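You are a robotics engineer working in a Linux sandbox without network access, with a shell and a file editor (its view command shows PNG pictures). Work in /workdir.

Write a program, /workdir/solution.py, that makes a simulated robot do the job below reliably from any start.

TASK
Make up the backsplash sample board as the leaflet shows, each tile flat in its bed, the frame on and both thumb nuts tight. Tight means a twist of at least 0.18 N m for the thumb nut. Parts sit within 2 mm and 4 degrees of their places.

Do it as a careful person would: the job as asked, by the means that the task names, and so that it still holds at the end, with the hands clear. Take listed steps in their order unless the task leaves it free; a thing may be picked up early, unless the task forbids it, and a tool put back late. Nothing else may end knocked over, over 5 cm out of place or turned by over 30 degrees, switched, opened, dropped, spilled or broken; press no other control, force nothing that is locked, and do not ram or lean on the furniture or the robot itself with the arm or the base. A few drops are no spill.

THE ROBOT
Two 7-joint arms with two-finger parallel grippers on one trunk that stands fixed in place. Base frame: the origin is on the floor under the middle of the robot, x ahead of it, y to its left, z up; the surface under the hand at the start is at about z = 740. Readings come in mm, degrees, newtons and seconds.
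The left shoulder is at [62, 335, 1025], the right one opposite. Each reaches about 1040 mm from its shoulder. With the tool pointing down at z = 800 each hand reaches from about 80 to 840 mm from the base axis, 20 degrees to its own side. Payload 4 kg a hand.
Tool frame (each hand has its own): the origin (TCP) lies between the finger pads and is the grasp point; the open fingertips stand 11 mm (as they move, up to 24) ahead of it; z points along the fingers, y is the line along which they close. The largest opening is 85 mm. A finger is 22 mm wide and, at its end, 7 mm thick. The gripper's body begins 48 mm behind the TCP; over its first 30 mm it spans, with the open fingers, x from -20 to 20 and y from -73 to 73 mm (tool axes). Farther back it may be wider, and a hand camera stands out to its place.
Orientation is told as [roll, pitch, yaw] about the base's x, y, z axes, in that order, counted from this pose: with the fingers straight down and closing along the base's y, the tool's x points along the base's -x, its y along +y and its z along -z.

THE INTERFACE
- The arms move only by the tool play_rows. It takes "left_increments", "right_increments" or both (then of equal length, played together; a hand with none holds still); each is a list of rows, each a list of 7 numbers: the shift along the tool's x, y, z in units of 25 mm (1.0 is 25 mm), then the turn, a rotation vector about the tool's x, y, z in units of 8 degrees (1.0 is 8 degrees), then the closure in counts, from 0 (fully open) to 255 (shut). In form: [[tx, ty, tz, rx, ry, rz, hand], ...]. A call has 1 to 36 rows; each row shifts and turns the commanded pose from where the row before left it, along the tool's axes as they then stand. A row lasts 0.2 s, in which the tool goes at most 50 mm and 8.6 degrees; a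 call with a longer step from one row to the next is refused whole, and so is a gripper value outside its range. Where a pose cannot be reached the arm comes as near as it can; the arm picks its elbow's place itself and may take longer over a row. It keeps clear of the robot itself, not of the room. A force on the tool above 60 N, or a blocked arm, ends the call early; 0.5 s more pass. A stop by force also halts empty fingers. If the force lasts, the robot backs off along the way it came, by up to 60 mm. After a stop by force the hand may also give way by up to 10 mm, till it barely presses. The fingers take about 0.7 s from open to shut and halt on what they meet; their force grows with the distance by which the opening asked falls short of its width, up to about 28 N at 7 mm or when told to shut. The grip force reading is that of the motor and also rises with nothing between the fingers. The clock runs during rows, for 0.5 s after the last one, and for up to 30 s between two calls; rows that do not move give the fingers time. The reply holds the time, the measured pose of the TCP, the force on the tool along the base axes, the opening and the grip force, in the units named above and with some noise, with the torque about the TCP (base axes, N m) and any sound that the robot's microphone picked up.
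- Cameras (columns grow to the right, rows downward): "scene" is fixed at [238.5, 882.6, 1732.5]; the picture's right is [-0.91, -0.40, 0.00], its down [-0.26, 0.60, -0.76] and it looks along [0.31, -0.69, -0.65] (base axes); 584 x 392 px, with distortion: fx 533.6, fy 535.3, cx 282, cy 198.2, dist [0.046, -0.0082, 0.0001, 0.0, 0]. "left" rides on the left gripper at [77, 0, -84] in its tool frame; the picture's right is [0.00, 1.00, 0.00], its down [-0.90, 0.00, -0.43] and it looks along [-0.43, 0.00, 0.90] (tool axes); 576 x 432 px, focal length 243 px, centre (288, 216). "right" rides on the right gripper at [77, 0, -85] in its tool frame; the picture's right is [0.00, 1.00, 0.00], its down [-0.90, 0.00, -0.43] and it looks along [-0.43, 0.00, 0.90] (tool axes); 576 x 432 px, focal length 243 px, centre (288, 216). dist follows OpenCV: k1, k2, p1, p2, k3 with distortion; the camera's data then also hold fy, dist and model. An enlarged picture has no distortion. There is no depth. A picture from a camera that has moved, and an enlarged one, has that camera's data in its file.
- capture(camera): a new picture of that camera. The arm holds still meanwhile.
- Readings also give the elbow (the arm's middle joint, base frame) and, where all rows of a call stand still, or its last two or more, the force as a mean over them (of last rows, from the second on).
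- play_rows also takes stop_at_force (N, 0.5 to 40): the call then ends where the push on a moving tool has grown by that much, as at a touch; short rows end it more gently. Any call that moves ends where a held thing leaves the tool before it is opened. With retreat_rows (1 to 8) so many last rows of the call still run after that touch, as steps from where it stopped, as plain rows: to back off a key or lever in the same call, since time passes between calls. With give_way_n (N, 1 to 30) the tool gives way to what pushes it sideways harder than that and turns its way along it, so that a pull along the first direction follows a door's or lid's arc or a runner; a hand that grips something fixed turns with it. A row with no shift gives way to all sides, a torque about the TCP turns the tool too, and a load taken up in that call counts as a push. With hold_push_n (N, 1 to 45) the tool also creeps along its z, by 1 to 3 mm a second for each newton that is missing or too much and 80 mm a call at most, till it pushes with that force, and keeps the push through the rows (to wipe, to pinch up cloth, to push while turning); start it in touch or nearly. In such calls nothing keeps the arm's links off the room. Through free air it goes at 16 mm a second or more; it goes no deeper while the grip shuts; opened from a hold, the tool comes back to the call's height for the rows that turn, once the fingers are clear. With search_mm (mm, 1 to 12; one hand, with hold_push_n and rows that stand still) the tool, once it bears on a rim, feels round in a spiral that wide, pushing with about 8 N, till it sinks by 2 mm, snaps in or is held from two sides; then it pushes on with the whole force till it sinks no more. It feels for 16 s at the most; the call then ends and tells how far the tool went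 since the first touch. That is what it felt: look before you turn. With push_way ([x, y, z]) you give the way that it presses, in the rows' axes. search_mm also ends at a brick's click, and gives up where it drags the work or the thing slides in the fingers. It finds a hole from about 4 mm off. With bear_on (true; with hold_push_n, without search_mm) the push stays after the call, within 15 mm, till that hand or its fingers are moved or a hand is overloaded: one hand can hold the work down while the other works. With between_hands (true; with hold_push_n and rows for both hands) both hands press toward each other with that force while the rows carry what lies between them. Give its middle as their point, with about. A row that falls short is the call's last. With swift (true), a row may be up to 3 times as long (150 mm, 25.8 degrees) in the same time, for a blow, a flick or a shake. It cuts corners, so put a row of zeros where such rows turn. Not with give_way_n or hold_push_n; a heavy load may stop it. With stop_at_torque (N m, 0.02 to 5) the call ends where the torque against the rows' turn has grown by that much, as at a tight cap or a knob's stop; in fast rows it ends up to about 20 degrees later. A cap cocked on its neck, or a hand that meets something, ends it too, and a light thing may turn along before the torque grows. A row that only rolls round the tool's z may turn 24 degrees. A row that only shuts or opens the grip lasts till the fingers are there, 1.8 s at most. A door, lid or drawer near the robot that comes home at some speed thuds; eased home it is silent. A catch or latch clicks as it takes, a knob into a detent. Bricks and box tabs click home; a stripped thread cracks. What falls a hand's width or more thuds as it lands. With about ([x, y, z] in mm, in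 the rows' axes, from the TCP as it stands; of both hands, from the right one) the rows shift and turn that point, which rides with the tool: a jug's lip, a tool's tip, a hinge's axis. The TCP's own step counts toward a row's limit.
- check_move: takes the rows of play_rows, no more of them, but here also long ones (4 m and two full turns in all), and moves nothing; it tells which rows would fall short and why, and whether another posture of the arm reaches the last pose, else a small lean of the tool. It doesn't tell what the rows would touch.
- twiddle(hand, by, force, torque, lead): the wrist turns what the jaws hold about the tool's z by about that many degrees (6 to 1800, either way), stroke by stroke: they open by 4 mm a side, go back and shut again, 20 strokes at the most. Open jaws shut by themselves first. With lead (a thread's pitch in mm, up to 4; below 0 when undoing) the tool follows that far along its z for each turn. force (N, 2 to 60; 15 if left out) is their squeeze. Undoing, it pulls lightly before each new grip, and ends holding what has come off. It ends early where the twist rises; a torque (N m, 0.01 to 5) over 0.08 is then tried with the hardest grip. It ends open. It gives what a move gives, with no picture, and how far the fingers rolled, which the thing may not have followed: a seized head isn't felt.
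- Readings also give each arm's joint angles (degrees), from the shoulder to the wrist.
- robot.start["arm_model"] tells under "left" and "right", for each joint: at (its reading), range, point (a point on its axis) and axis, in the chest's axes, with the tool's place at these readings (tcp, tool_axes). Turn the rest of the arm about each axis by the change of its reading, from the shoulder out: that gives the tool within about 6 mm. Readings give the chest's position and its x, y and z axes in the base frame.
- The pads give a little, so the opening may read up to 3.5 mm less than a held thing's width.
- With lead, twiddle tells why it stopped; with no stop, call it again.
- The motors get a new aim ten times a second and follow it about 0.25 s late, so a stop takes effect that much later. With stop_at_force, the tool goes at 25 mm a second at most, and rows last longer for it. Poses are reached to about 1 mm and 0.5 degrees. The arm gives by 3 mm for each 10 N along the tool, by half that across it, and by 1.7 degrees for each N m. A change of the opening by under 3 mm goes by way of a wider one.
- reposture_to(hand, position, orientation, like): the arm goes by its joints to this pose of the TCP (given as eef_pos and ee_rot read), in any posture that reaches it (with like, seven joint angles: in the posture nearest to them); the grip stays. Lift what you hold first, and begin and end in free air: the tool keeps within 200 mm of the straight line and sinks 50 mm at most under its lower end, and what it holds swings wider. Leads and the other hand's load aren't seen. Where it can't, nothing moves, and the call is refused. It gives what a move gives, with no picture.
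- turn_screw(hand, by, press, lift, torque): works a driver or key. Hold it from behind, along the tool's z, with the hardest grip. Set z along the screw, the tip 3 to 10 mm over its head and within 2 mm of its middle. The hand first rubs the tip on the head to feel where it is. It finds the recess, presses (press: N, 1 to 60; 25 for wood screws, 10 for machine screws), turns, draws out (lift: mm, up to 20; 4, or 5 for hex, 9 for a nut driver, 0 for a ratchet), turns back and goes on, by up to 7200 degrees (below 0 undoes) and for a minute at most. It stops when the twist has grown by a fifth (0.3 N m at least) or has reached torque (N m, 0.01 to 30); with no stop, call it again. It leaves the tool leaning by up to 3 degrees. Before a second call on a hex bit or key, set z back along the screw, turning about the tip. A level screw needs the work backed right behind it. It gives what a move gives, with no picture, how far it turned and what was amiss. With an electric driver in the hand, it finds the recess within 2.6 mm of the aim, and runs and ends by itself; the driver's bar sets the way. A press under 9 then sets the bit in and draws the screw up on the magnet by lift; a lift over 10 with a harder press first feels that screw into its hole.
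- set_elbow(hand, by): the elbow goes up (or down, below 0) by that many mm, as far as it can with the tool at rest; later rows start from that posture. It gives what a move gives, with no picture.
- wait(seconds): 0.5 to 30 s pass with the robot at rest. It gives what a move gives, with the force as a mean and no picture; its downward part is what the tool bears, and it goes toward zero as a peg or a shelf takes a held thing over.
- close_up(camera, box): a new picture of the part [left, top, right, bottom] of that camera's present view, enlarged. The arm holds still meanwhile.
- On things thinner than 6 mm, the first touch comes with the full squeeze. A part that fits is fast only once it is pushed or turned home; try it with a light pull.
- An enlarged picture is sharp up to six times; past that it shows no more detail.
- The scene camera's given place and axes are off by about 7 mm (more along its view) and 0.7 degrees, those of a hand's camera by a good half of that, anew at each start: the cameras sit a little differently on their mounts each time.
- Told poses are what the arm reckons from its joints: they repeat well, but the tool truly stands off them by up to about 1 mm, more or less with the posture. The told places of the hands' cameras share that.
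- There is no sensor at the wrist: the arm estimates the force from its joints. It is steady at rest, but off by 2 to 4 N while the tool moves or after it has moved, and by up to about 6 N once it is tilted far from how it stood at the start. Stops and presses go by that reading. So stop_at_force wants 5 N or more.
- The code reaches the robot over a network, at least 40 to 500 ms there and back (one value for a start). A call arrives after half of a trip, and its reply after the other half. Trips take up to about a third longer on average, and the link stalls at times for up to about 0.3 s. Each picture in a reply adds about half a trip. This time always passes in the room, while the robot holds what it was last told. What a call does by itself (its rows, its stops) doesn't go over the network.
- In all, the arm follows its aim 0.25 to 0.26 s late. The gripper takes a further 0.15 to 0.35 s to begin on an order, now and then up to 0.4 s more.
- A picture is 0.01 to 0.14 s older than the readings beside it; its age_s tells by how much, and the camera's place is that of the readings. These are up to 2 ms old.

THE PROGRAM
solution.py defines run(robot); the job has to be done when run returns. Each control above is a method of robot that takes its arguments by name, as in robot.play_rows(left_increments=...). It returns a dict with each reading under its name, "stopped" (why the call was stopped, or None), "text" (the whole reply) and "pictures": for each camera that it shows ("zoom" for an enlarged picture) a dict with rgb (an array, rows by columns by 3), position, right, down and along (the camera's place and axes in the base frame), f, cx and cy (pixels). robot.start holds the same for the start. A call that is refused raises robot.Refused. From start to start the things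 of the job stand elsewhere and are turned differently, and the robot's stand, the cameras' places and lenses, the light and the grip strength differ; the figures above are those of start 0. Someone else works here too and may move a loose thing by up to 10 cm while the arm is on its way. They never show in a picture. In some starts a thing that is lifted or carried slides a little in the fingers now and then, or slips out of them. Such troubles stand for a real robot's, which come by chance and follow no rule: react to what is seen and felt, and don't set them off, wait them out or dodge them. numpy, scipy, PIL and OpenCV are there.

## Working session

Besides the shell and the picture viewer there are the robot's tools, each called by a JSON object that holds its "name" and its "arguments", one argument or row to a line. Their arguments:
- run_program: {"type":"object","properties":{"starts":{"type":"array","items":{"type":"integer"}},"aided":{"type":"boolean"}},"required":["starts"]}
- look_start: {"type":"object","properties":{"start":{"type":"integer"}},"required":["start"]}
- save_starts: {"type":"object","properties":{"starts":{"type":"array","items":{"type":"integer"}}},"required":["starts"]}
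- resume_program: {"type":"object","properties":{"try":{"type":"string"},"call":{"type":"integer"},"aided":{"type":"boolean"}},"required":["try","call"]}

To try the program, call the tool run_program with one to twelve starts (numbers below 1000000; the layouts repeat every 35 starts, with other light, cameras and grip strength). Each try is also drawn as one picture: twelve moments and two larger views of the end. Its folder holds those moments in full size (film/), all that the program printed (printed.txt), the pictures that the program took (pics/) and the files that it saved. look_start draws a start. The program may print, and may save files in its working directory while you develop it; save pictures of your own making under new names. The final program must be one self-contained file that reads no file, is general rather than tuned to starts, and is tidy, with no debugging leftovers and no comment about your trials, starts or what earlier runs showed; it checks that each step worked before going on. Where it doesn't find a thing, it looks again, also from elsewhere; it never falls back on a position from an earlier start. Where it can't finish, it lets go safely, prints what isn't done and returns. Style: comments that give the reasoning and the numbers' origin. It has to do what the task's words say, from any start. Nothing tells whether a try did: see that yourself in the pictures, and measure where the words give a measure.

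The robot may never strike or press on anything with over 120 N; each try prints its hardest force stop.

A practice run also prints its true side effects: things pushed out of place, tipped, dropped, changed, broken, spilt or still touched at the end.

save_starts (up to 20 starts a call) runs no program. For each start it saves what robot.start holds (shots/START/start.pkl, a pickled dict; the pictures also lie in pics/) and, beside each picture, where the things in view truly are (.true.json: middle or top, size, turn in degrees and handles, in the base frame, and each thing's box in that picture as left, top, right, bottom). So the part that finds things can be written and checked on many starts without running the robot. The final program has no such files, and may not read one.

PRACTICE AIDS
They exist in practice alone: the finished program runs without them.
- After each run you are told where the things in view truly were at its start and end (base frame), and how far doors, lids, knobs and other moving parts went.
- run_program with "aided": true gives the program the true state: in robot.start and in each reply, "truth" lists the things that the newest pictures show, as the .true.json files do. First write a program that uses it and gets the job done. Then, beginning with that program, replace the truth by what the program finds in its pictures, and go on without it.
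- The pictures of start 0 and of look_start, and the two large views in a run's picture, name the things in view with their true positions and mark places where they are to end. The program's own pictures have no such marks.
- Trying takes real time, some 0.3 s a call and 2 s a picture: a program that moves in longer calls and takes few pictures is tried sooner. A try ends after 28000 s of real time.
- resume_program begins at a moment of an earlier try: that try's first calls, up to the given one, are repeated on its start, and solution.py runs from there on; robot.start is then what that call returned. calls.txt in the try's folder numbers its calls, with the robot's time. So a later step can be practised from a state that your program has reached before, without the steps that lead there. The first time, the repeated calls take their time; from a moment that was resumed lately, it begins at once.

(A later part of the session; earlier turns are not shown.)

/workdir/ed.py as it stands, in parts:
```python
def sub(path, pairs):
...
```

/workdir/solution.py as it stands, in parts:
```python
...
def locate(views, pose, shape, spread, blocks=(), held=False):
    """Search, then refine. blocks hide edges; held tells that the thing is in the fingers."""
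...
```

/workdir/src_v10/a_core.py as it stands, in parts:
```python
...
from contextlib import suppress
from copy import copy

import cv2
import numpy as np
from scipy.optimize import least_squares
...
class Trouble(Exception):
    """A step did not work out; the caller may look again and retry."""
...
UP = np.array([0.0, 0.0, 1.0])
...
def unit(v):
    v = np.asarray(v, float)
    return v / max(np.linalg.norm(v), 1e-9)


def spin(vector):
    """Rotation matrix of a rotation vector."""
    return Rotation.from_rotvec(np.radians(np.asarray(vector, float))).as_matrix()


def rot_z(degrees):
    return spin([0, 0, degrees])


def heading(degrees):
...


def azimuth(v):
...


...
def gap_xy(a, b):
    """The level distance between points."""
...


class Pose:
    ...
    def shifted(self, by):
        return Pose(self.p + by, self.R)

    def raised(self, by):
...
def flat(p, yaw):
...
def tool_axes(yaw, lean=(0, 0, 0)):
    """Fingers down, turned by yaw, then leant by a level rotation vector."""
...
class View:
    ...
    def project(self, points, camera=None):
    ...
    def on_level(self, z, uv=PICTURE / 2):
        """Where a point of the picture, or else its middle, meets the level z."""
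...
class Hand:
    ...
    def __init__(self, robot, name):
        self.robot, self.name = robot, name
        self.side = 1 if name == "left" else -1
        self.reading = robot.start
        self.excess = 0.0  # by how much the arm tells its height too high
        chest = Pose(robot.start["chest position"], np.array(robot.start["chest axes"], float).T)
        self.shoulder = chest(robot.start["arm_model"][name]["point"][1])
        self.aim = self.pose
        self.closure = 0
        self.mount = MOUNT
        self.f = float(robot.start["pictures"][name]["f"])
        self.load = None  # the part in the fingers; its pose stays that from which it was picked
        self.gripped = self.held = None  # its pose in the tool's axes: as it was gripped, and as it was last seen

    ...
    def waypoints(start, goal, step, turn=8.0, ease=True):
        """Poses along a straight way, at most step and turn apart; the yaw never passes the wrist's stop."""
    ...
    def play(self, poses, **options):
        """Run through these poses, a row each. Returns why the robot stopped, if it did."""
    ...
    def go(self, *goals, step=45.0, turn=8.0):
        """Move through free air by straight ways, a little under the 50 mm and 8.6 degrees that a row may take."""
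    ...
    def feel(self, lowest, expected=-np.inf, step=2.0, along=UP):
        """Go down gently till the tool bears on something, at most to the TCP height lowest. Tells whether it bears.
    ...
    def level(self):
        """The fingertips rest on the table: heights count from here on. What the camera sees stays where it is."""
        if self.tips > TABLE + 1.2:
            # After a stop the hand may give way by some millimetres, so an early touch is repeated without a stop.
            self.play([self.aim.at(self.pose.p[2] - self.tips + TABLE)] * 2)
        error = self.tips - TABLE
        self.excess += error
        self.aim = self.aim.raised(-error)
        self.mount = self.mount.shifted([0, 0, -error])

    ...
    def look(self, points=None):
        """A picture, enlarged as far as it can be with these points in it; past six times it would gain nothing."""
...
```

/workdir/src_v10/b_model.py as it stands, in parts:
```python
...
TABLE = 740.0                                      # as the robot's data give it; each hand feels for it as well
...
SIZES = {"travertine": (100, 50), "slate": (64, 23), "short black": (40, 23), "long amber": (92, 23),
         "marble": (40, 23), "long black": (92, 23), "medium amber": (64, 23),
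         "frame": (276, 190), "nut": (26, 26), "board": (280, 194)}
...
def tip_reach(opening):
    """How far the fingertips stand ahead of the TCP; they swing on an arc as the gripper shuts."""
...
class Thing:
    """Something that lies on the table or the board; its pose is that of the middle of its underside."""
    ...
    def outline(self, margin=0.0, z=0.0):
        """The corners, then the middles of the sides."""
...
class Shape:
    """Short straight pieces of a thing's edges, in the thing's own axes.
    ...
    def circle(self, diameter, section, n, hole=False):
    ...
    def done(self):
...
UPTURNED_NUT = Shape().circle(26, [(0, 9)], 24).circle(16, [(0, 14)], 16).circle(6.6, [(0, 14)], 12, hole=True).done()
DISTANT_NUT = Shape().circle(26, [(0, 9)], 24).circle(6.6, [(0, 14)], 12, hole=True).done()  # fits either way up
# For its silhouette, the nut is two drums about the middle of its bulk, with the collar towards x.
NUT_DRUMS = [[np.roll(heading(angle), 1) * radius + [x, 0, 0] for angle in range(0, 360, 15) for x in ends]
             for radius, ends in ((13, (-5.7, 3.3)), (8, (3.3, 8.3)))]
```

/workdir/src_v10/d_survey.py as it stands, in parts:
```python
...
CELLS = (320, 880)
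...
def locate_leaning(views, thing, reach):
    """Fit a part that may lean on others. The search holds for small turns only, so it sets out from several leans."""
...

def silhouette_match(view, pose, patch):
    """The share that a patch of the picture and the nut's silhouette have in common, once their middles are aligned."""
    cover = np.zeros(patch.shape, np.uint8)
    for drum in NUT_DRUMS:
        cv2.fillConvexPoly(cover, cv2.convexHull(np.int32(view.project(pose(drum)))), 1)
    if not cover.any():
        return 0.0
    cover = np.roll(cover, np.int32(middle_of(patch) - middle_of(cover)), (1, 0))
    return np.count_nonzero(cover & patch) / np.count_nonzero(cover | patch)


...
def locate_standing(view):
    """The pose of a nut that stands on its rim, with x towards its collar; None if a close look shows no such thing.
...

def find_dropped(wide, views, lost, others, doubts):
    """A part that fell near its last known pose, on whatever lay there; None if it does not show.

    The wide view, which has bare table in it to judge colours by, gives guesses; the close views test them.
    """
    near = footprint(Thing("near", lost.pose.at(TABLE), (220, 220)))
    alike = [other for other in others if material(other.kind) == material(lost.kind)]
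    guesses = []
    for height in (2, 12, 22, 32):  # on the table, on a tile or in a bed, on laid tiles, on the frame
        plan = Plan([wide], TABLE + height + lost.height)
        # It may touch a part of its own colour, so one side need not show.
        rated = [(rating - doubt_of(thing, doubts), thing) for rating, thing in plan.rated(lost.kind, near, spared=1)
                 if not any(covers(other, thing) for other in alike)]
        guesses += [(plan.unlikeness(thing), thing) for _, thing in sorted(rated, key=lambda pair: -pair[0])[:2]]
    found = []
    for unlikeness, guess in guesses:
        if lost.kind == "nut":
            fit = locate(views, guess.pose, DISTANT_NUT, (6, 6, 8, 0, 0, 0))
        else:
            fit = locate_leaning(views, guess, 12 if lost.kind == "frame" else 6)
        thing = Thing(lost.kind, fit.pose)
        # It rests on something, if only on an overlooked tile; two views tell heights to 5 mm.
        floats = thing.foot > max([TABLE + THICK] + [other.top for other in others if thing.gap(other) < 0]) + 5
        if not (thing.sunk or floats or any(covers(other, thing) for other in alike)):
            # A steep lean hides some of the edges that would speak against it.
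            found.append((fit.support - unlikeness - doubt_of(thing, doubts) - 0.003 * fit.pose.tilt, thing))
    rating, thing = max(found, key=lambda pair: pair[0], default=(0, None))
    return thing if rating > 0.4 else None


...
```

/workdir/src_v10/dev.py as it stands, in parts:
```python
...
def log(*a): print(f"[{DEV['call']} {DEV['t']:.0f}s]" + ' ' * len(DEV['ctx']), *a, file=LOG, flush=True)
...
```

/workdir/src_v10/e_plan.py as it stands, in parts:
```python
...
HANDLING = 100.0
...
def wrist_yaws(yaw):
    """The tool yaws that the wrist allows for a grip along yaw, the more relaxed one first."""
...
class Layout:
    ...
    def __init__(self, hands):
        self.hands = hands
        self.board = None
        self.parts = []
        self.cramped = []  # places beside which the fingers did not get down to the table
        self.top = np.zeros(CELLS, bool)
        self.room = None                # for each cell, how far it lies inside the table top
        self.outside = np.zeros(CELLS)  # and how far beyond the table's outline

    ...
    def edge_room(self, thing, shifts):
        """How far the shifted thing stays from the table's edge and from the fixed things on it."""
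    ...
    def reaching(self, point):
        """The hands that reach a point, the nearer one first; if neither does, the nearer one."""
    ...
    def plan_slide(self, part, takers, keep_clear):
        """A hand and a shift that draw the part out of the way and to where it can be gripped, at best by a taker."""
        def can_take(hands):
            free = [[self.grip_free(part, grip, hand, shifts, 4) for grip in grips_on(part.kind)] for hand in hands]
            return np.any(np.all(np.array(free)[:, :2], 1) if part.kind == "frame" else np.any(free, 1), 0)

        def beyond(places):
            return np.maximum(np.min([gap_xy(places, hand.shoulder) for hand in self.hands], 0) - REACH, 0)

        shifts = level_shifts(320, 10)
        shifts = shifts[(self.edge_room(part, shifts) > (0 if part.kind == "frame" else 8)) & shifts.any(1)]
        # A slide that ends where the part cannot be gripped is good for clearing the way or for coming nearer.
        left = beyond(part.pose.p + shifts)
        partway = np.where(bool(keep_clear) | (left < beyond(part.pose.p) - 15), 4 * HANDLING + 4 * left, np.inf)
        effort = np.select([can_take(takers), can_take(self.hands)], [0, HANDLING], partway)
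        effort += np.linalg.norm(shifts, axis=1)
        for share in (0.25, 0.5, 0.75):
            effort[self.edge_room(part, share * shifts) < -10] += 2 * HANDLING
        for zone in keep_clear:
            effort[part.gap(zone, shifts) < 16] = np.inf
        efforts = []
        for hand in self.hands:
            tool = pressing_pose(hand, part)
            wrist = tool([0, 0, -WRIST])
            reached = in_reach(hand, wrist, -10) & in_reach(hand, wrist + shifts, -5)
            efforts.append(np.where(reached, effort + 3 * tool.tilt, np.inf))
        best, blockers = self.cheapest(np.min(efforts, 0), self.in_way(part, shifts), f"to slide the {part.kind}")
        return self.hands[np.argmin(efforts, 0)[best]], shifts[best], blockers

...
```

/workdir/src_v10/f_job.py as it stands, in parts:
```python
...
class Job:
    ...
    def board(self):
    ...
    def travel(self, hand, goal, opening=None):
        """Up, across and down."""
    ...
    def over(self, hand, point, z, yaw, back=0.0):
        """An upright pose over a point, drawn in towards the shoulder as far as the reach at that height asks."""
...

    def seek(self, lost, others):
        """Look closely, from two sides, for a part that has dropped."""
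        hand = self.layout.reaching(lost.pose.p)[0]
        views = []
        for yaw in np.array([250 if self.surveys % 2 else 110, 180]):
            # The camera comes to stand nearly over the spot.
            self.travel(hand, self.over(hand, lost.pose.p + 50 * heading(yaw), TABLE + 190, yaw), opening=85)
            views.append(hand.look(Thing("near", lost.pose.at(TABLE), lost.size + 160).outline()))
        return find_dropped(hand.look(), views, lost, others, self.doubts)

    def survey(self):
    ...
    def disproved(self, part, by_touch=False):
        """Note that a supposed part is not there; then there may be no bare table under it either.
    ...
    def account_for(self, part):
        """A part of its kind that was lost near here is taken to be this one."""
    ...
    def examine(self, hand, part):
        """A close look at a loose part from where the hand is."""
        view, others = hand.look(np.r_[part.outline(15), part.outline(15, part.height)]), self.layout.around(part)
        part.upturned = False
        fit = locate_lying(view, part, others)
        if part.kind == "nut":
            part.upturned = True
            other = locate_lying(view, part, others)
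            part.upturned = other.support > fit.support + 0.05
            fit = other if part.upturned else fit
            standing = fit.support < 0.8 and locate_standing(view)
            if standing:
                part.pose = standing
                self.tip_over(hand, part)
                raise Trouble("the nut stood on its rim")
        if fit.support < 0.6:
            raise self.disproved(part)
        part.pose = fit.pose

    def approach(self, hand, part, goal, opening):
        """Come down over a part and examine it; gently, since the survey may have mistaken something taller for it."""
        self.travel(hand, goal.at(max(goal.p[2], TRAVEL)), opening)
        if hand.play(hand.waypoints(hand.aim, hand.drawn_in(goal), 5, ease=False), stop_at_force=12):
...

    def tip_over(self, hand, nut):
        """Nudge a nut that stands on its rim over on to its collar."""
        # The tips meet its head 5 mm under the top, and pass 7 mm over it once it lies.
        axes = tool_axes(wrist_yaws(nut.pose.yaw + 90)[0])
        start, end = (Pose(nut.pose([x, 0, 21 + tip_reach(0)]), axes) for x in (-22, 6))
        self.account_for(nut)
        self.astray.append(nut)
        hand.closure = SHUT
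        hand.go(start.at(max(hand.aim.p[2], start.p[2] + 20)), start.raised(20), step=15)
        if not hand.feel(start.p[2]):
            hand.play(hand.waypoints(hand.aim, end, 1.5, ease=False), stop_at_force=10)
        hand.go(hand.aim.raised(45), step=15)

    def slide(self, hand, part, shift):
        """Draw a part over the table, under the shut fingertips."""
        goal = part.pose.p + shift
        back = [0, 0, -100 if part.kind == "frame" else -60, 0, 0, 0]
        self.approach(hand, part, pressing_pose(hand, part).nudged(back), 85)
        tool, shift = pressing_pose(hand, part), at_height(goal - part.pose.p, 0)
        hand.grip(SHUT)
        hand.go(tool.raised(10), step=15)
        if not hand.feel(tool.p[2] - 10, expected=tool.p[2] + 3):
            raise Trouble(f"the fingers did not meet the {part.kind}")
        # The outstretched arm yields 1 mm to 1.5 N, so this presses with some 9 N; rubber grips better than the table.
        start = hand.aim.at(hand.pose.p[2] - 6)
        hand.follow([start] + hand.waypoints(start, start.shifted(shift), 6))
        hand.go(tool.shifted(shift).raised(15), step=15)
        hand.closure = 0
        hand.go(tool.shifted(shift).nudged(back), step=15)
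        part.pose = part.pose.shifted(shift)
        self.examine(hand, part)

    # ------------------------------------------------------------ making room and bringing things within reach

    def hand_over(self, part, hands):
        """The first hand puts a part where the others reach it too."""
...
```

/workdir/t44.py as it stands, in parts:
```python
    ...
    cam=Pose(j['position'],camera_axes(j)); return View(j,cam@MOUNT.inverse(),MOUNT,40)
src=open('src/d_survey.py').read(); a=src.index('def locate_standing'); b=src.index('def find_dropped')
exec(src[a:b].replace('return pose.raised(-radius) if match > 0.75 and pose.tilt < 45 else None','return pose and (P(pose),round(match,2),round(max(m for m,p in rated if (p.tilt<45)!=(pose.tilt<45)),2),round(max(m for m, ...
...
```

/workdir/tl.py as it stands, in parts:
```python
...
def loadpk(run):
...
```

```bash
cd /workdir && grep -n "def on_table" -B12 -A12 src/*.py | cut -d- -f3- | head -50; sed -n 1,60p src/a_core.py | grep -nE "^def |^import|^from" ; cat > /tmp/e3.py <<'E'
import ed,re
src=open('src/d_survey.py').read(); a=src.index('def silhouette_match'); b=src.index('def find_dropped')
new='''def brass_patches(view, level):
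    """The three largest stretches of a picture that are by this level more brassy than most of it."""
    brassy = view.tones @ np.float32([-1, 2, -1])
    _, patches, stats, _ = cv2.connectedComponentsWithStats(np.uint8(brassy > np.median(brassy) + level))
    areas = stats[:, cv2.CC_STAT_AREA]
    return [np.uint8(patches == k) for k in 1 + np.argsort(-areas[1:])[:3] if areas[k] > 100]


def middle_of(patch):
    moments = cv2.moments(patch, True)
    return np.array([moments["m10"], moments["m01"]]) / max(moments["m00"], 1)


def silhouette_match(view, pose, patch):
    """The share that a patch of the picture and the nut's silhouette have in common, once their middles are aligned."""
    left, top, width, height = cv2.boundingRect(patch)
    window = np.pad(patch[top:top + height, left:left + width], 30)
    cover = np.zeros_like(window)
    for drum in view.project(pose(NUT_DRUMS)) - [left - 30, top - 30]:
        cv2.fillConvexPoly(cover, cv2.convexHull(np.int32(16 * drum)), 1, shift=4)
    cover = np.roll(cover, np.rint(middle_of(window) - middle_of(cover)).astype(int), (1, 0))
    return np.count_nonzero(cover & window) / np.count_nonzero(cover | window)


def find_nut(views, others):
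    """The middle of a nut that lies anyhow, with x towards its collar; None if two close views show no such thing.

    Knurls and reflections hide its edges when it is askew, so its silhouette is compared with the brass in the views.
    """
    attitudes = [rot_z(yaw) @ spin([0, lean, 0]) for lean in range(-90, 91, 15)
                 for yaw in range(0, 360, 12 if abs(lean) < 90 else 360)]
    heights, rated = TABLE + np.arange(2, 60), []
    # Twice green less red and blue is 60 tones or more on brass, but only 15 on a face seen aslant, as on travertine.
    for level in (9, 20, 35):
        for patches in product(*(brass_patches(view, level) for view in views)):
            sights = np.array([[view.on_level(z, middle) for z in heights]
                               for view, middle in zip(views, map(middle_of, patches))])
            place = sights[:, gap_xy(*sights).argmin()].mean(0)
            if gap_xy(*sights).min() > 6 or any(gap_xy(place, other.pose.p) < 15 for other in others):
                continue
            for pose in (Pose(place, attitude) for attitude in attitudes):
                match = np.mean([silhouette_match(view, pose, patch) for view, patch in zip(views, patches)])
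                # In doubt it lies flat.
                rated.append((match + 0.02 * (slant(pose) < 1), pose))
    match, pose = max(rated, key=lambda pair: pair[0], default=(0, None))
    return pose if match > 0.65 else None


def slant(middle):
    """By how many degrees a nut with this middle is off lying flat."""
    return np.degrees(np.arccos(min(1.0, abs(middle.R[2, 0]))))


'''
open('src/d_survey.py','w').write(src[:a]+new+src[b:])
ed.sub('src/d_survey.py',[('''        if lost.kind == "nut":
            fit = locate(views, guess.pose, DISTANT_NUT, (6, 6, 8, 0, 0, 0))
        else:
            fit = locate_leaning(views, guess, 12 if lost.kind == "frame" else 6)
''','''        fit = locate_leaning(views, guess, 12 if lost.kind == "frame" else 6)
'''),('"""A part that fell near its last known pose,','"""A tile or the frame that fell near its last known pose,')])
ed.sub('src/b_model.py',[('''DISTANT_NUT = Shape().circle(26, [(0, 9)], 24).circle(6.6, [(0, 14)], 12, hole=True).done()  # fits either way up
''',''),('''NUT_DRUMS = [[np.roll(heading(angle), 1) * radius + [x, 0, 0] for angle in range(0, 360, 15) for x in ends]
             for radius, ends in ((13, (-5.7, 3.3)), (8, (3.3, 8.3)))]''','''NUT_DRUMS = np.array([[np.roll(heading(angle), 1) * radius + [x, 0, 0] for angle in range(0, 360, 15) for x in ends]
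                      for radius, ends in ((13, (-5.7, 3.3)), (8, (3.3, 8.3)))])''')])
ed.sub('src/a_core.py',[('from copy import copy\n','from copy import copy\nfrom itertools import product\nfrom statistics import median_low\n'),
('''        error = self.tips - TABLE
''','''        # An arm's touches agree within 0.5 mm and lie within 2.5 of the told height, but a rare one reads 4 mm high.
        self.touches.append(min(self.tips - TABLE + self.excess, 2.5))
        error = median_low(self.touches) - self.excess
'''),('''        self.excess = 0.0  # by how much the arm tells its height too high
''','''        self.excess = 0.0  # by how much the arm tells its height too high
        self.touches = []  # and what each touch on the table gave for that
''')])
src=open('src/f_job.py').read(); a=src.index('    def tip_over'); b=src.index('    def slide(')
new='''    def nudge(self, hand, middle):
        """Push a nut that stands on its rim over on to its collar, or one that leans off what it leans on."""
        axis = middle.R[:, 0]
        way = flat(middle.p, azimuth(axis if slant(middle) > 80 or axis[2] > 0 else -axis))
        # The shut tips meet its raised rim: 5 mm under the top of one that stands, which they clear once it has fallen.
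        height, axes = 8 * (1 - axis[2] ** 2) + tip_reach(0), tool_axes(wrist_yaws(way.yaw + 90)[0])
        start = Pose(way([-24, 0, height]), axes)
        self.travel(hand, start.raised(25), opening=0)
        if hand.feel(start.p[2]):
            hand.go(hand.aim.raised(1))
        end = hand.aim.shifted(30 * heading(way.yaw))
        hand.play(hand.waypoints(hand.aim, end, 1.5, ease=False), stop_at_force=10)

'''
open('src/f_job.py','w').write(src[:a]+new+src[b:])
ed.sub('src/f_job.py',[('''            standing = fit.support < 0.8 and locate_standing(view)
            if standing:
                part.pose = standing
                self.tip_over(hand, part)
                raise Trouble("the nut stood on its rim")
        if fit.support < 0.6:
            raise self.disproved(part)
''','''        if fit.support < 0.6:
            if part.kind == "nut":
                # It may be there after all, but askew.
                self.account_for(part)
                self.astray.append(part)
            raise self.disproved(part)
'''),
('''    def seek(self, lost, others):
        """Look closely, from two sides, for a part that has dropped."""
        hand = self.layout.reaching(lost.pose.p)[0]
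        views = []
        for yaw in np.array([250 if self.surveys % 2 else 110, 180]):
            # The camera comes to stand nearly over the spot.
            self.travel(hand, self.over(hand, lost.pose.p + 50 * heading(yaw), TABLE + 190, yaw), opening=85)
            views.append(hand.look(Thing("near", lost.pose.at(TABLE), lost.size + 160).outline()))
        return find_dropped(hand.look(), views, lost, others, self.doubts)
''','''    def look_round(self, spot, size):
        """Close views, from two sides, of a stretch of this size about a spot."""
        hand, views = self.layout.reaching(spot.p)[0], []
        for yaw in np.array([250 if self.surveys % 2 else 110, 180]):
            # The camera comes to stand nearly over the spot.
            self.travel(hand, self.over(hand, spot.p + 50 * heading(yaw), TABLE + 190, yaw), opening=85)
            views.append(hand.look(Thing("near", spot.at(TABLE), size).outline()))
        return views

    def seek(self, lost, others):
        """Look for a part that has dropped; a nut is also made to lie flat."""
        if lost.kind != "nut":
            views = self.look_round(lost.pose, lost.size + 160)
            return find_dropped(self.working.look(), views, lost, others, self.doubts)
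        nuts = [other for other in others if other.kind == "nut"]
        # A nut may roll far; on the bare table the sweep finds it, but not on the board.
        middle = (find_nut(self.look_round(lost.pose, (200, 200)), nuts)
                  or find_nut(self.look_round(self.board.pose, SIZES["frame"]), nuts))
        for _ in range(4):
            # Its attitude is judged only from enlarged views.
            middle = middle and find_nut(self.look_round(flat(middle.p, 0), (100, 100)), nuts)
            if not middle or slant(middle) < 20:
                break
            self.nudge(self.working, middle)
        return middle and Thing("nut", flat(middle.p - UP * lost.height / 2, 0))
'''),
('''        part.pose = part.pose.shifted(shift)
        self.examine(hand, part)
''','''        part.pose = part.pose.shifted(shift)
        # Until the part is seen to have come along, this way counts as blocked.
        self.layout.balked.append((part.pose.p, unit(shift)))
        self.examine(hand, part)
        self.layout.balked.pop()
''')])
ed.sub('src/e_plan.py',[('''        self.top = np.zeros(CELLS, bool)
''','''        self.balked = []   # the goals and directions of slides that a part did not follow
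        self.top = np.zeros(CELLS, bool)
'''),
('''        shifts = shifts[(self.edge_room(part, shifts) > (0 if part.kind == "frame" else 8)) & shifts.any(1)]
''','''        # A part that already lies nearer to the table's edge than it should may at need be slid along it.
        wanted, present = 0 if part.kind == "frame" else 8, self.edge_room(part, np.zeros(3))
        shifts = shifts[(self.edge_room(part, shifts) > np.clip(present - 3, -15, wanted)) & shifts.any(1)]
'''),
('''        effort += np.linalg.norm(shifts, axis=1)
''','''        lengths = np.linalg.norm(shifts, axis=1)
        effort += lengths + 3 * HANDLING * (self.edge_room(part, shifts) <= wanted)
        for goal, way in self.balked:
            if gap_xy(goal, part.pose.p) < 150:
                effort += 3 * HANDLING * (shifts @ way > np.cos(np.radians(20)) * lengths)
''')])
E
PYTHONPATH=. python3 /tmp/e3.py; ./build.sh final; awk 'length>120' solution.py
cat > t46.py <<'E'
from t44 import fromrun
from tl import *
import re
def show(p): return p and f'{np.round(p.p,1)} slant {slant(p):.0f} az {azimuth(p.R[:,0]):.0f} cz {p.R[2,0]:.2f}'
for d in sorted(glob.glob('runs/02[0-8]_start*')):
    try: log=open(d+'/log.txt').read()
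    except: continue
    L=re.findall(r'\[(\d+) \d+s\] +seek nut@(\[.*?\])/\S+ -> (.*?) (\[\(.*|\[\])',log)
    if not L: continue
    V=loadpk(d[5:])
    for c,at,old,tr in L[:3]:
        k=[v.n for v in V if v.d['call']==int(c)][0]; vs=V[k-2:k]; t=time.time()
        print(d[5:],k,show(find_nut(vs,[])),'| old',old[:24],'|',tr,round(time.time()-t,1),flush=True)
E
sed -i 's/^src=open.*$//; s/^exec(src.*$//' t44.py; timeout 300 python3 t46.py
```

```text
    def __init__(self, kind, pose, size=None):
        self.kind, self.pose = kind, pose
        self.size = np.array(SIZES[kind] if size is None else size, float)
        self.height = HEIGHTS.get(kind, THICK)
        self.width = BAR_WIDTH if kind == "frame" else self.size[1]
        self.upturned = False  # a nut that has dropped may lie collar up

    @property
    def shape(self):
        return UPTURNED_NUT if self.upturned else SHAPES[self.kind]

    @property
src/b_model.py:59:    def on_table(self):
        """Whether it lies flat on the table, as far as one picture can tell."""
        return self.pose.p[2] < TABLE + 3 and self.pose.tilt < 3

    @property
    def sunk(self):
        """Whether a fitted pose reaches into the table by more than one picture leaves open."""
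        return self.foot < TABLE - 3 - 0.02 * self.size[0]

    @property
    def foot(self):
        return self.outline()[:, 2].min()

8:from contextlib import suppress
9:from copy import copy
11:import cv2
12:import numpy as np
13:from scipy.optimize import least_squares
14:from scipy.spatial.transform import Rotation
27:def unit(v):
32:def spin(vector):
37:def rot_z(degrees):
41:def heading(degrees):
45:def azimuth(v):
49:def wrap(degrees, period=360.0):
53:def at_height(p, z):
57:def gap_xy(a, b):
020_start14 118 [698.6 459.3 751. ] slant 0 az 0 cz 1.00 | old [698.5, 459.5, 743.8] y0 | [([698.0, 460.0, 747.0], 165.0, 0)] 0.3
020_start14 129 [698.4 459.3 749. ] slant 0 az 0 cz 1.00 | old [698.3, 459.3, 741.9] y0 | [([698.0, 460.0, 747.0], 146.0, 0)] 0.3
020_start14 140 [696.  460.5 752. ] slant 0 az 0 cz 1.00 | old [695.7, 460.8, 743.5] y0 | [([696.0, 461.0, 747.0], 165.0, 0)] 0.3
022_start18 108 [581.3 235.2 751. ] slant 15 az -72 cz 0.97 | old [581.1, 235.2, 743.3] y0 | [([581.0, 237.0, 747.0], 166.0, 0)] 0.2
023_start35 105 [629.9  36.6 785. ] slant 0 az 0 cz -1.00 | old [629.9, 36.7, 778.1] y-0 | [] 0.3
023_start35 120 [634.6  33.1 781. ] slant 0 az 0 cz 1.00 | old [635.2, 33.0, 778.8] y0. | [] 0.3
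023_start35 133 [633.7  31.8 784. ] slant 0 az 0 cz -1.00 | old [633.7, 31.9, 778.4] y-0 | [] 0.3
023_start37 91 [666.8 189.8 742. ] slant 0 az 0 cz -1.00 | old [666.8, 189.1, 739.7] y- | [] 0.2
023_start39 109 [650.8 425.4 744. ] slant 0 az 0 cz -1.00 | old [651.1, 423.0, 743.3] y- | [] 0.3
023_start39 118 [643.4 296.4 751. ] slant 0 az 0 cz 1.00 | old [643.1, 295.7, 745.2] y0 | [] 0.3
024_start45 122 [526.8 477.8 748. ] slant 0 az 0 cz -1.00 | old [526.9, 477.8, 743.4] y- | [([527.0, 478.0, 747.0], 91.0, 0)] 0.3
027_start1 15 [540.5 383.6 751. ] slant 90 az 0 cz 0.00 | old None | [([541.0, 384.0, 752.0], 94.0, 90)] 0.2
027_start1 25 [560.1 384.4 748. ] slant 0 az 0 cz -1.00 | old [560.1, 384.4, 742.0] y0 | [([561.0, 386.0, 747.0], 94.0, 0)] 0.3
027_start1 28 [560.1 384.4 747. ] slant 0 az 0 cz -1.00 | old None | [([561.0, 386.0, 747.0], 94.0, 0)] 0.3
027_start14 15 [700.3 459.2 746. ] slant 0 az 0 cz 1.00 | old None | [([699.0, 459.0, 747.0], 148.0, 0), ([623.0, 453.0, 752.0], 79.0, 90)] 0.5
027_start14 25 [699.8 459.1 748. ] slant 0 az 0 cz 1.00 | old None | [([699.0, 459.0, 747.0], 148.0, 0), ([645.0, 449.0, 752.0], 82.0, 90)] 0.5
027_start14 28 [699.7 459.1 748. ] slant 0 az 0 cz 1.00 | old None | [([699.0, 459.0, 747.0], 148.0, 0), ([645.0, 449.0, 752.0], 82.0, 90)] 0.6
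027_start20 15 [546.1 568.1 753. ] slant 90 az 48 cz 0.00 | old None | [([547.0, 570.0, 752.0], 137.0, 90)] 0.2
027_start20 25 [546.9 568.  759. ] slant 90 az 48 cz 0.00 | old None | [([547.0, 570.0, 752.0], 137.0, 90)] 0.2
027_start20 35 [546.  567.7 751. ] slant 90 az 48 cz 0.00 | old None | [([547.0, 570.0, 752.0], 137.0, 90)] 0.2
027_start4 15 [654.9 486.  756. ] slant 90 az 120 cz 0.00 | old None | [([573.0, 454.0, 747.0], 153.0, 0), ([654.0, 486.0, 752.0], 36.0, 90)] 0.5
027_start4 25 [654.3 485.6 752. ] slant 90 az 120 cz 0.00 | old None | [([573.0, 454.0, 747.0], 153.0, 0), ([654.0, 486.0, 752.0], 36.0, 90)] 0.5
027_start4 35 [571.6 453.2 742. ] slant 0 az 0 cz -1.00 | old None | [([573.0, 454.0, 747.0], 153.0, 0), ([654.0, 486.0, 752.0], 36.0, 90)] 0.5
027_start9 15 [556.2 444.5 753. ] slant 90 az 180 cz 0.00 | old None | [([555.0, 445.0, 752.0], -91.0, 90)] 0.2
027_start9 25 [569.5 444.2 750. ] slant 0 az 0 cz -1.00 | old [569.4, 444.0, 745.6] y0 | [([569.0, 445.0, 747.0], -55.0, 180)] 0.3
027_start9 28 [569.4 444.2 745. ] slant 0 az 0 cz -1.00 | old None | [([569.0, 445.0, 747.0], -55.0, 180)] 0.3
028_start1 15 [538.1 377.4 759. ] slant 90 az 156 cz 0.00 | old None | [([537.0, 378.0, 752.0], -114.0, 90)] 0.3
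028_start1 25 [518.7 385.5 750. ] slant 0 az 0 cz 1.00 | old [518.5, 385.7, 742.9] y0 | [([519.0, 386.0, 747.0], -115.0, 0)] 0.2
028_start10 15 [628.7 471.8 751. ] slant 90 az 48 cz 0.00 | old None | [([629.0, 472.0, 752.0], 137.0, 90)] 0.3
028_start10 25 [527.  477.7 749. ] slant 0 az 0 cz 1.00 | old [641.3, 484.0, 744.0] y0 | [([641.0, 484.0, 747.0], 168.0, 0)] 0.5
028_start14 15 [699.6 459.1 749. ] slant 15 az -156 cz 0.97 | old None | [([699.0, 459.0, 747.0], 148.0, 0), ([622.0, 455.0, 752.0], -6.0, 90)] 0.5
028_start14 25 [622.  472.1 750. ] slant 0 az 0 cz 1.00 | old [621.8, 472.2, 741.8] y0 | [([699.0, 459.0, 747.0], 148.0, 0), ([622.0, 472.0, 747.0], -37.0, 0)] 0.5
028_start19 15 [548.3 471.5 751. ] slant 90 az 24 cz 0.00 | old None | [([549.0, 473.0, 752.0], -68.0, 90)] 0.2
028_start19 25 [567. 479. 750.] slant 0 az 0 cz 1.00 | old [566.9, 479.4, 740.8] y0 | [([568.0, 480.0, 747.0], -68.0, 0)] 0.3
028_start20 15 [544.7 565.5 752. ] slant 90 az 24 cz 0.00 | old None | [([546.0, 567.0, 752.0], 111.0, 90)] 0.2
028_start20 25 [558.6 572.8 751. ] slant 0 az 0 cz -1.00 | old [558.6, 572.8, 744.6] y- | [([559.0, 573.0, 747.0], 81.0, 0)] 0.3
028_start30 15 [569.4 379.4 755. ] slant 90 az 96 cz 0.00 | old None | [([569.0, 381.0, 752.0], 2.0, 90)] 0.2
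028_start30 25 [570.9 399.  754. ] slant 0 az 0 cz 1.00 | old [570.8, 399.0, 747.9] y0 | [([570.0, 400.0, 747.0], 74.0, 0)] 0.3
028_start4 15 [654.3 483.5 754. ] slant 75 az 84 cz -0.26 | old None | [([573.0, 454.0, 747.0], 153.0, 0), ([654.0, 485.0, 752.0], -9.0, 90)] 0.5
028_start4 25 [572.8 453.7 748. ] slant 0 az 0 cz -1.00 | old [654.3, 499.5, 745.5] y0 | [([573.0, 454.0, 747.0], 153.0, 0), ([654.0, 500.0, 747.0], -80.0, 0)] 0.5
028_start9 15 [556.7 442.  751. ] slant 90 az 48 cz 0.00 | old None | [([557.0, 443.0, 752.0], 143.0, 90)] 0.2
028_start9 25 [567.1 455.2 744. ] slant 0 az 0 cz -1.00 | old [567.7, 454.7, 741.9] y- | [([567.0, 456.0, 747.0], 118.0, 0)] 0.2
```

```bash
cd /workdir; ls; cat build.sh; wc -l src/*.py; cat src/dev.py | head -150
```

```text
ba0.py
ba1.py
build.sh
cands.pkl
ed.py
exp1.py
exp2.py
exp3.py
final_v10.py
final_v9.py
lay.py
lib0.py
m2.py
m3.py
mkresume.py
mont.py
mounts11.pkl
pics
q0.pkl
runs
sheet.py
shots
solution.py
src
src_old
src_v1
src_v10
src_v2
src_v3
src_v4
src_v5
src_v6
src_v7
src_v8
src_v9
start0
sv.py
t1.py
t10.py
t11.py
t12.py
t13.py
t14.py
t15.py
t16.py
t17.py
t18.py
t19.py
t2.py
t20.py
t21.py
t22.py
t23.py
t24.py
t25.py
t26.py
t27.py
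t28.py
t29.py
t3.py
t30.py
t31.py
t32.py
t33.py
t34.py
t35.py
t36.py
t37.py
t38.py
t39.py
t4.py
t40.py
t41.py
t42.py
t43.py
t44.py
t45.py
t46.py
t5.py
t6.py
t7.py
t8.py
t9.py
tab.py
tl.py
#!/bin/bash
cd /workdir
if [ "$1" = final ]; then cat src/[a-z]_*.py > solution.py; else cat src/[a-z]_*.py src/dev.py $1 > solution.py; fi
python3 -m pyflakes solution.py 2>/dev/null | head; python3 -c "import ast;ast.parse(open('solution.py').read())"
cd /tmp && python3 -c "import runpy;runpy.run_path(\"/workdir/solution.py\")"
   331 src/a_core.py
   220 src/b_model.py
   185 src/c_edges.py
   299 src/d_survey.py
   100 src/dev.py
   255 src/e_plan.py
   900 src/f_job.py
  2290 total


# ======== development only: logging wrappers
import pickle, time, traceback, functools
LOG = open('log.txt', 'w')
np.set_printoptions(suppress=True, linewidth=220)
DEV = dict(t=0, call=0, n=0, job=None, truth=None, ctx=[], views=[])
def log(*a): print(f"[{DEV['call']} {DEV['t']:.0f}s]" + ' ' * len(DEV['ctx']), *a, file=LOG, flush=True)
def P(p): return f'{np.round(p.p,1).tolist()} y{p.yaw:.1f} t{p.tilt:.1f}'
def show(x):
    if isinstance(x, Hand): return x.name
    if isinstance(x, Thing): return f'{x.kind}@{np.round(x.pose.p).astype(int).tolist()}/{x.pose.yaw:.0f}'
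    if isinstance(x, Pose): return P(x)
    if isinstance(x, View): return f'v{x.n}'
    if isinstance(x, Block): return 'b'
    if isinstance(x, np.ndarray): return str(np.round(x, 1).tolist())
    if isinstance(x, (list, tuple)): return '[' + ','.join(show(v) for v in x[:4]) + ('..' if len(x) > 4 else '') + ']'
    if isinstance(x, float): return f'{x:.2f}'
    return str(x)
class Spy:
    def __init__(s, r): s.r = r; s.Refused = r.Refused; s.start = r.start
    def __getattr__(s, k):
        def f(**kw):
            out = getattr(s.r, k)(**kw); DEV['call'] += 1; DEV['t'] = out.get('time', DEV['t'])
            if 'truth' in out and k in ('capture', 'close_up'): DEV['truth'] = out['truth']
            if k in ('capture', 'close_up'): DEV['campos'] = list(out['pictures'].values())[0]['position']
            extra = [l for l in out['text'].split('\n') if not l.startswith(('left_', 'right_', 'chest', 'time', 'stopped in', 'left joints', 'right joints'))] if k in ('play_rows', 'twiddle') else []
            if k == 'twiddle' or extra or (out.get('stopped') and 'changed by as much' not in out['stopped']):
                h = DEV['job'].working; n = h.name if h else 'left'
                log('!', k, out[n + '_eef_pos'], out[n + '_opening'], (out.get('stopped') or '')[:150], ' | '.join(extra)[:250])
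            return out
        return f
def trace(cls, name, after=None):
    f = getattr(cls, name)
    def g(*a, **k):
        if after is None: log('>', name, *[show(x) for x in a[1:]])
        DEV['ctx'].append(name)
        try: r = f(*a, **k)
        except Trouble as t:
            if not hasattr(t, 'said'): t.said = 1; log('TROUBLE', t)
            raise
        finally: DEV['ctx'].pop()
        if after: after(r, *a)
        return r
    setattr(cls, name, g)
for n in 'survey pick transfer slide pull_board lay_tile check_tile put_frame check_frame put_nut check_nut screw let_go skim rub turn_over'.split(): trace(Job, n)
trace(Job, 'survey', lambda r, j: log('found', show(j.board), *[show(p) for p in j.layout.parts]))
trace(Job, 'calibrate', lambda r, j, h: log('mount', h.name, np.round(MOUNT.offset_to(h.mount), 2), P(j.board.pose)))
trace(Job, 'press', lambda r, j, h, *a: log('press', round(r - 764, 2)))
trace(Job, 'pick', lambda r, j, h, p, *a: log('picked ground', round(h.excess, 2), 'o', h.opening, 'held', np.round(h.held.p, 2), 'j', h.reading[h.name + '_joint angles']))
trace(Hand, "settle", lambda r, h, goal, *a: a and a[0] < .3 and log("settled", np.round(goal.offset_to(h.pose), 2)))
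trace(Job, "seek", lambda r, j, lost, *a: log("seek", show(lost), "->", r and P(r.pose), [(t["centre"], t["yaw"], t["tilt"]) for t in DEV["truth"] or [] if gap_xy(t["centre"], lost.pose.p) < 90 and t["size"][0] == lost.size[0]]))
trace(Hand, 'feel', lambda r, h, lowest, *a: DEV['ctx'][-1] in ('put_frame', 'put_nut', 'slide', 'pull_board', 'transfer', 'turn_over', 'skim') and log('feel', r, round(h.pose.p[2] - lowest, 1)))
_look = Hand.look
def look(h, *a):
    v = _look(h, *a); v.n = DEV['n']; DEV['n'] += 1; j = DEV['job']; T = lambda p: p and (p.p, p.R)
    d = dict(tag='/'.join(DEV['ctx']), hand=h.name, rgb=v.rgb, f=v.f, centre=v.centre, tool=T(v.tool), camera=T(v.camera), opening=v.opening, truth=DEV['truth'],
             board=T(j.board and j.board.pose), done=list(j.done), load=h.load and h.load.kind, held=T(h.held), gripped=T(h.gripped), call=DEV['call'], told=v.tool.inverse()(DEV['campos']))
    d['rgb'] = cv2.imencode('.png', d['rgb'])[1]
    pickle.dump(d, open('views.pk', 'ab'))
    return v
Hand.look = look
_locate = locate
def locate(views, pose, shape, spread, blocks=(), held=False):
    f = _locate(views, pose, shape, spread, blocks, held)
    name = [k for k, s in {**SHAPES, 'upturned': UPTURNED_NUT}.items() if s.halves is shape.halves] or ['board']
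    if not {'calibrate', 'seek', 'lean', 'measure_load'} & set(DEV['ctx']):
        log('fit', name[0], 'H' if held else '', show(views), spread[0], np.round(pose.offset_to(f.pose), 2), f's{f.support:.2f} n{f.count}')
    return f
def note_truth(r, j, step):
    if DEV['truth']:
        h = j.home(step).p; t = min([t for t in DEV['truth'] if 'board' not in t['name'] and ('frame' in t['name']) == (step[0] == 'frame')], key=lambda t: gap_xy(t['centre'], h))
        log('TRUTH', step, t['foot_top_z'], t['tilt'], np.round(np.array(t['centre'][:2]) - h[:2], 1))
for n in ('check_tile', 'check_frame', 'check_nut'): trace(Job, n, note_truth)
trace(Job, 'measure_load', lambda r, j, h, v: log('load', show(v), h.load.kind, np.round(h.gripped.offset_to(h.held), 2)))
import random
INJECT = 0
_carry, _follow = Job.carry, Hand.follow
def carry(j, h, place):
    DEV['inject'] = random.random() < INJECT and 'let_go' not in DEV['ctx']; DEV['carrying'] = 1
    try: _carry(j, h, place)
    finally: DEV['inject'] = False
def follow(h, poses):
    if DEV.get('inject') and len(poses) > 8:
        DEV['inject'] = False; k = random.randrange(1, len(poses) - 3); way = [h.aim] + poses[:k + 3][-36:]
        rows = [np.r_[q[:3] / 25, q[3:] / 8].tolist() + [255] for q in (a.offset_to(b) for a, b in zip(way, way[1:]))]
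        for r in rows[-4:]: r[6] = counts(h.opening + 6)
        h.reading = h.robot.play_rows(**{h.name + '_increments': rows}); h.aim = way[-1]; h.grip(255)
        log('INJECT drop', h.load.kind, P(h.pose @ h.held)); raise Trouble('injected drop')
    _follow(h, poses)
Job.carry, Hand.follow = carry, follow
def run(robot):
    DEV['job'] = job = Job(Spy(robot)); t0 = time.process_time()
    try: job.run()
    except Exception: log(traceback.format_exc()); print('CRASH', traceback.format_exc()[-400:])
    log('END cpu', round(time.process_time() - t0))
_lean = locate_leaning
def locate_leaning(views, thing, reach):
    DEV['ctx'].append('lean'); f = _lean(views, thing, reach); DEV['ctx'].pop()
    log('lean', show(views), show(thing), P(f.pose), f's{f.support:.2f} n{f.count}'); return f
```

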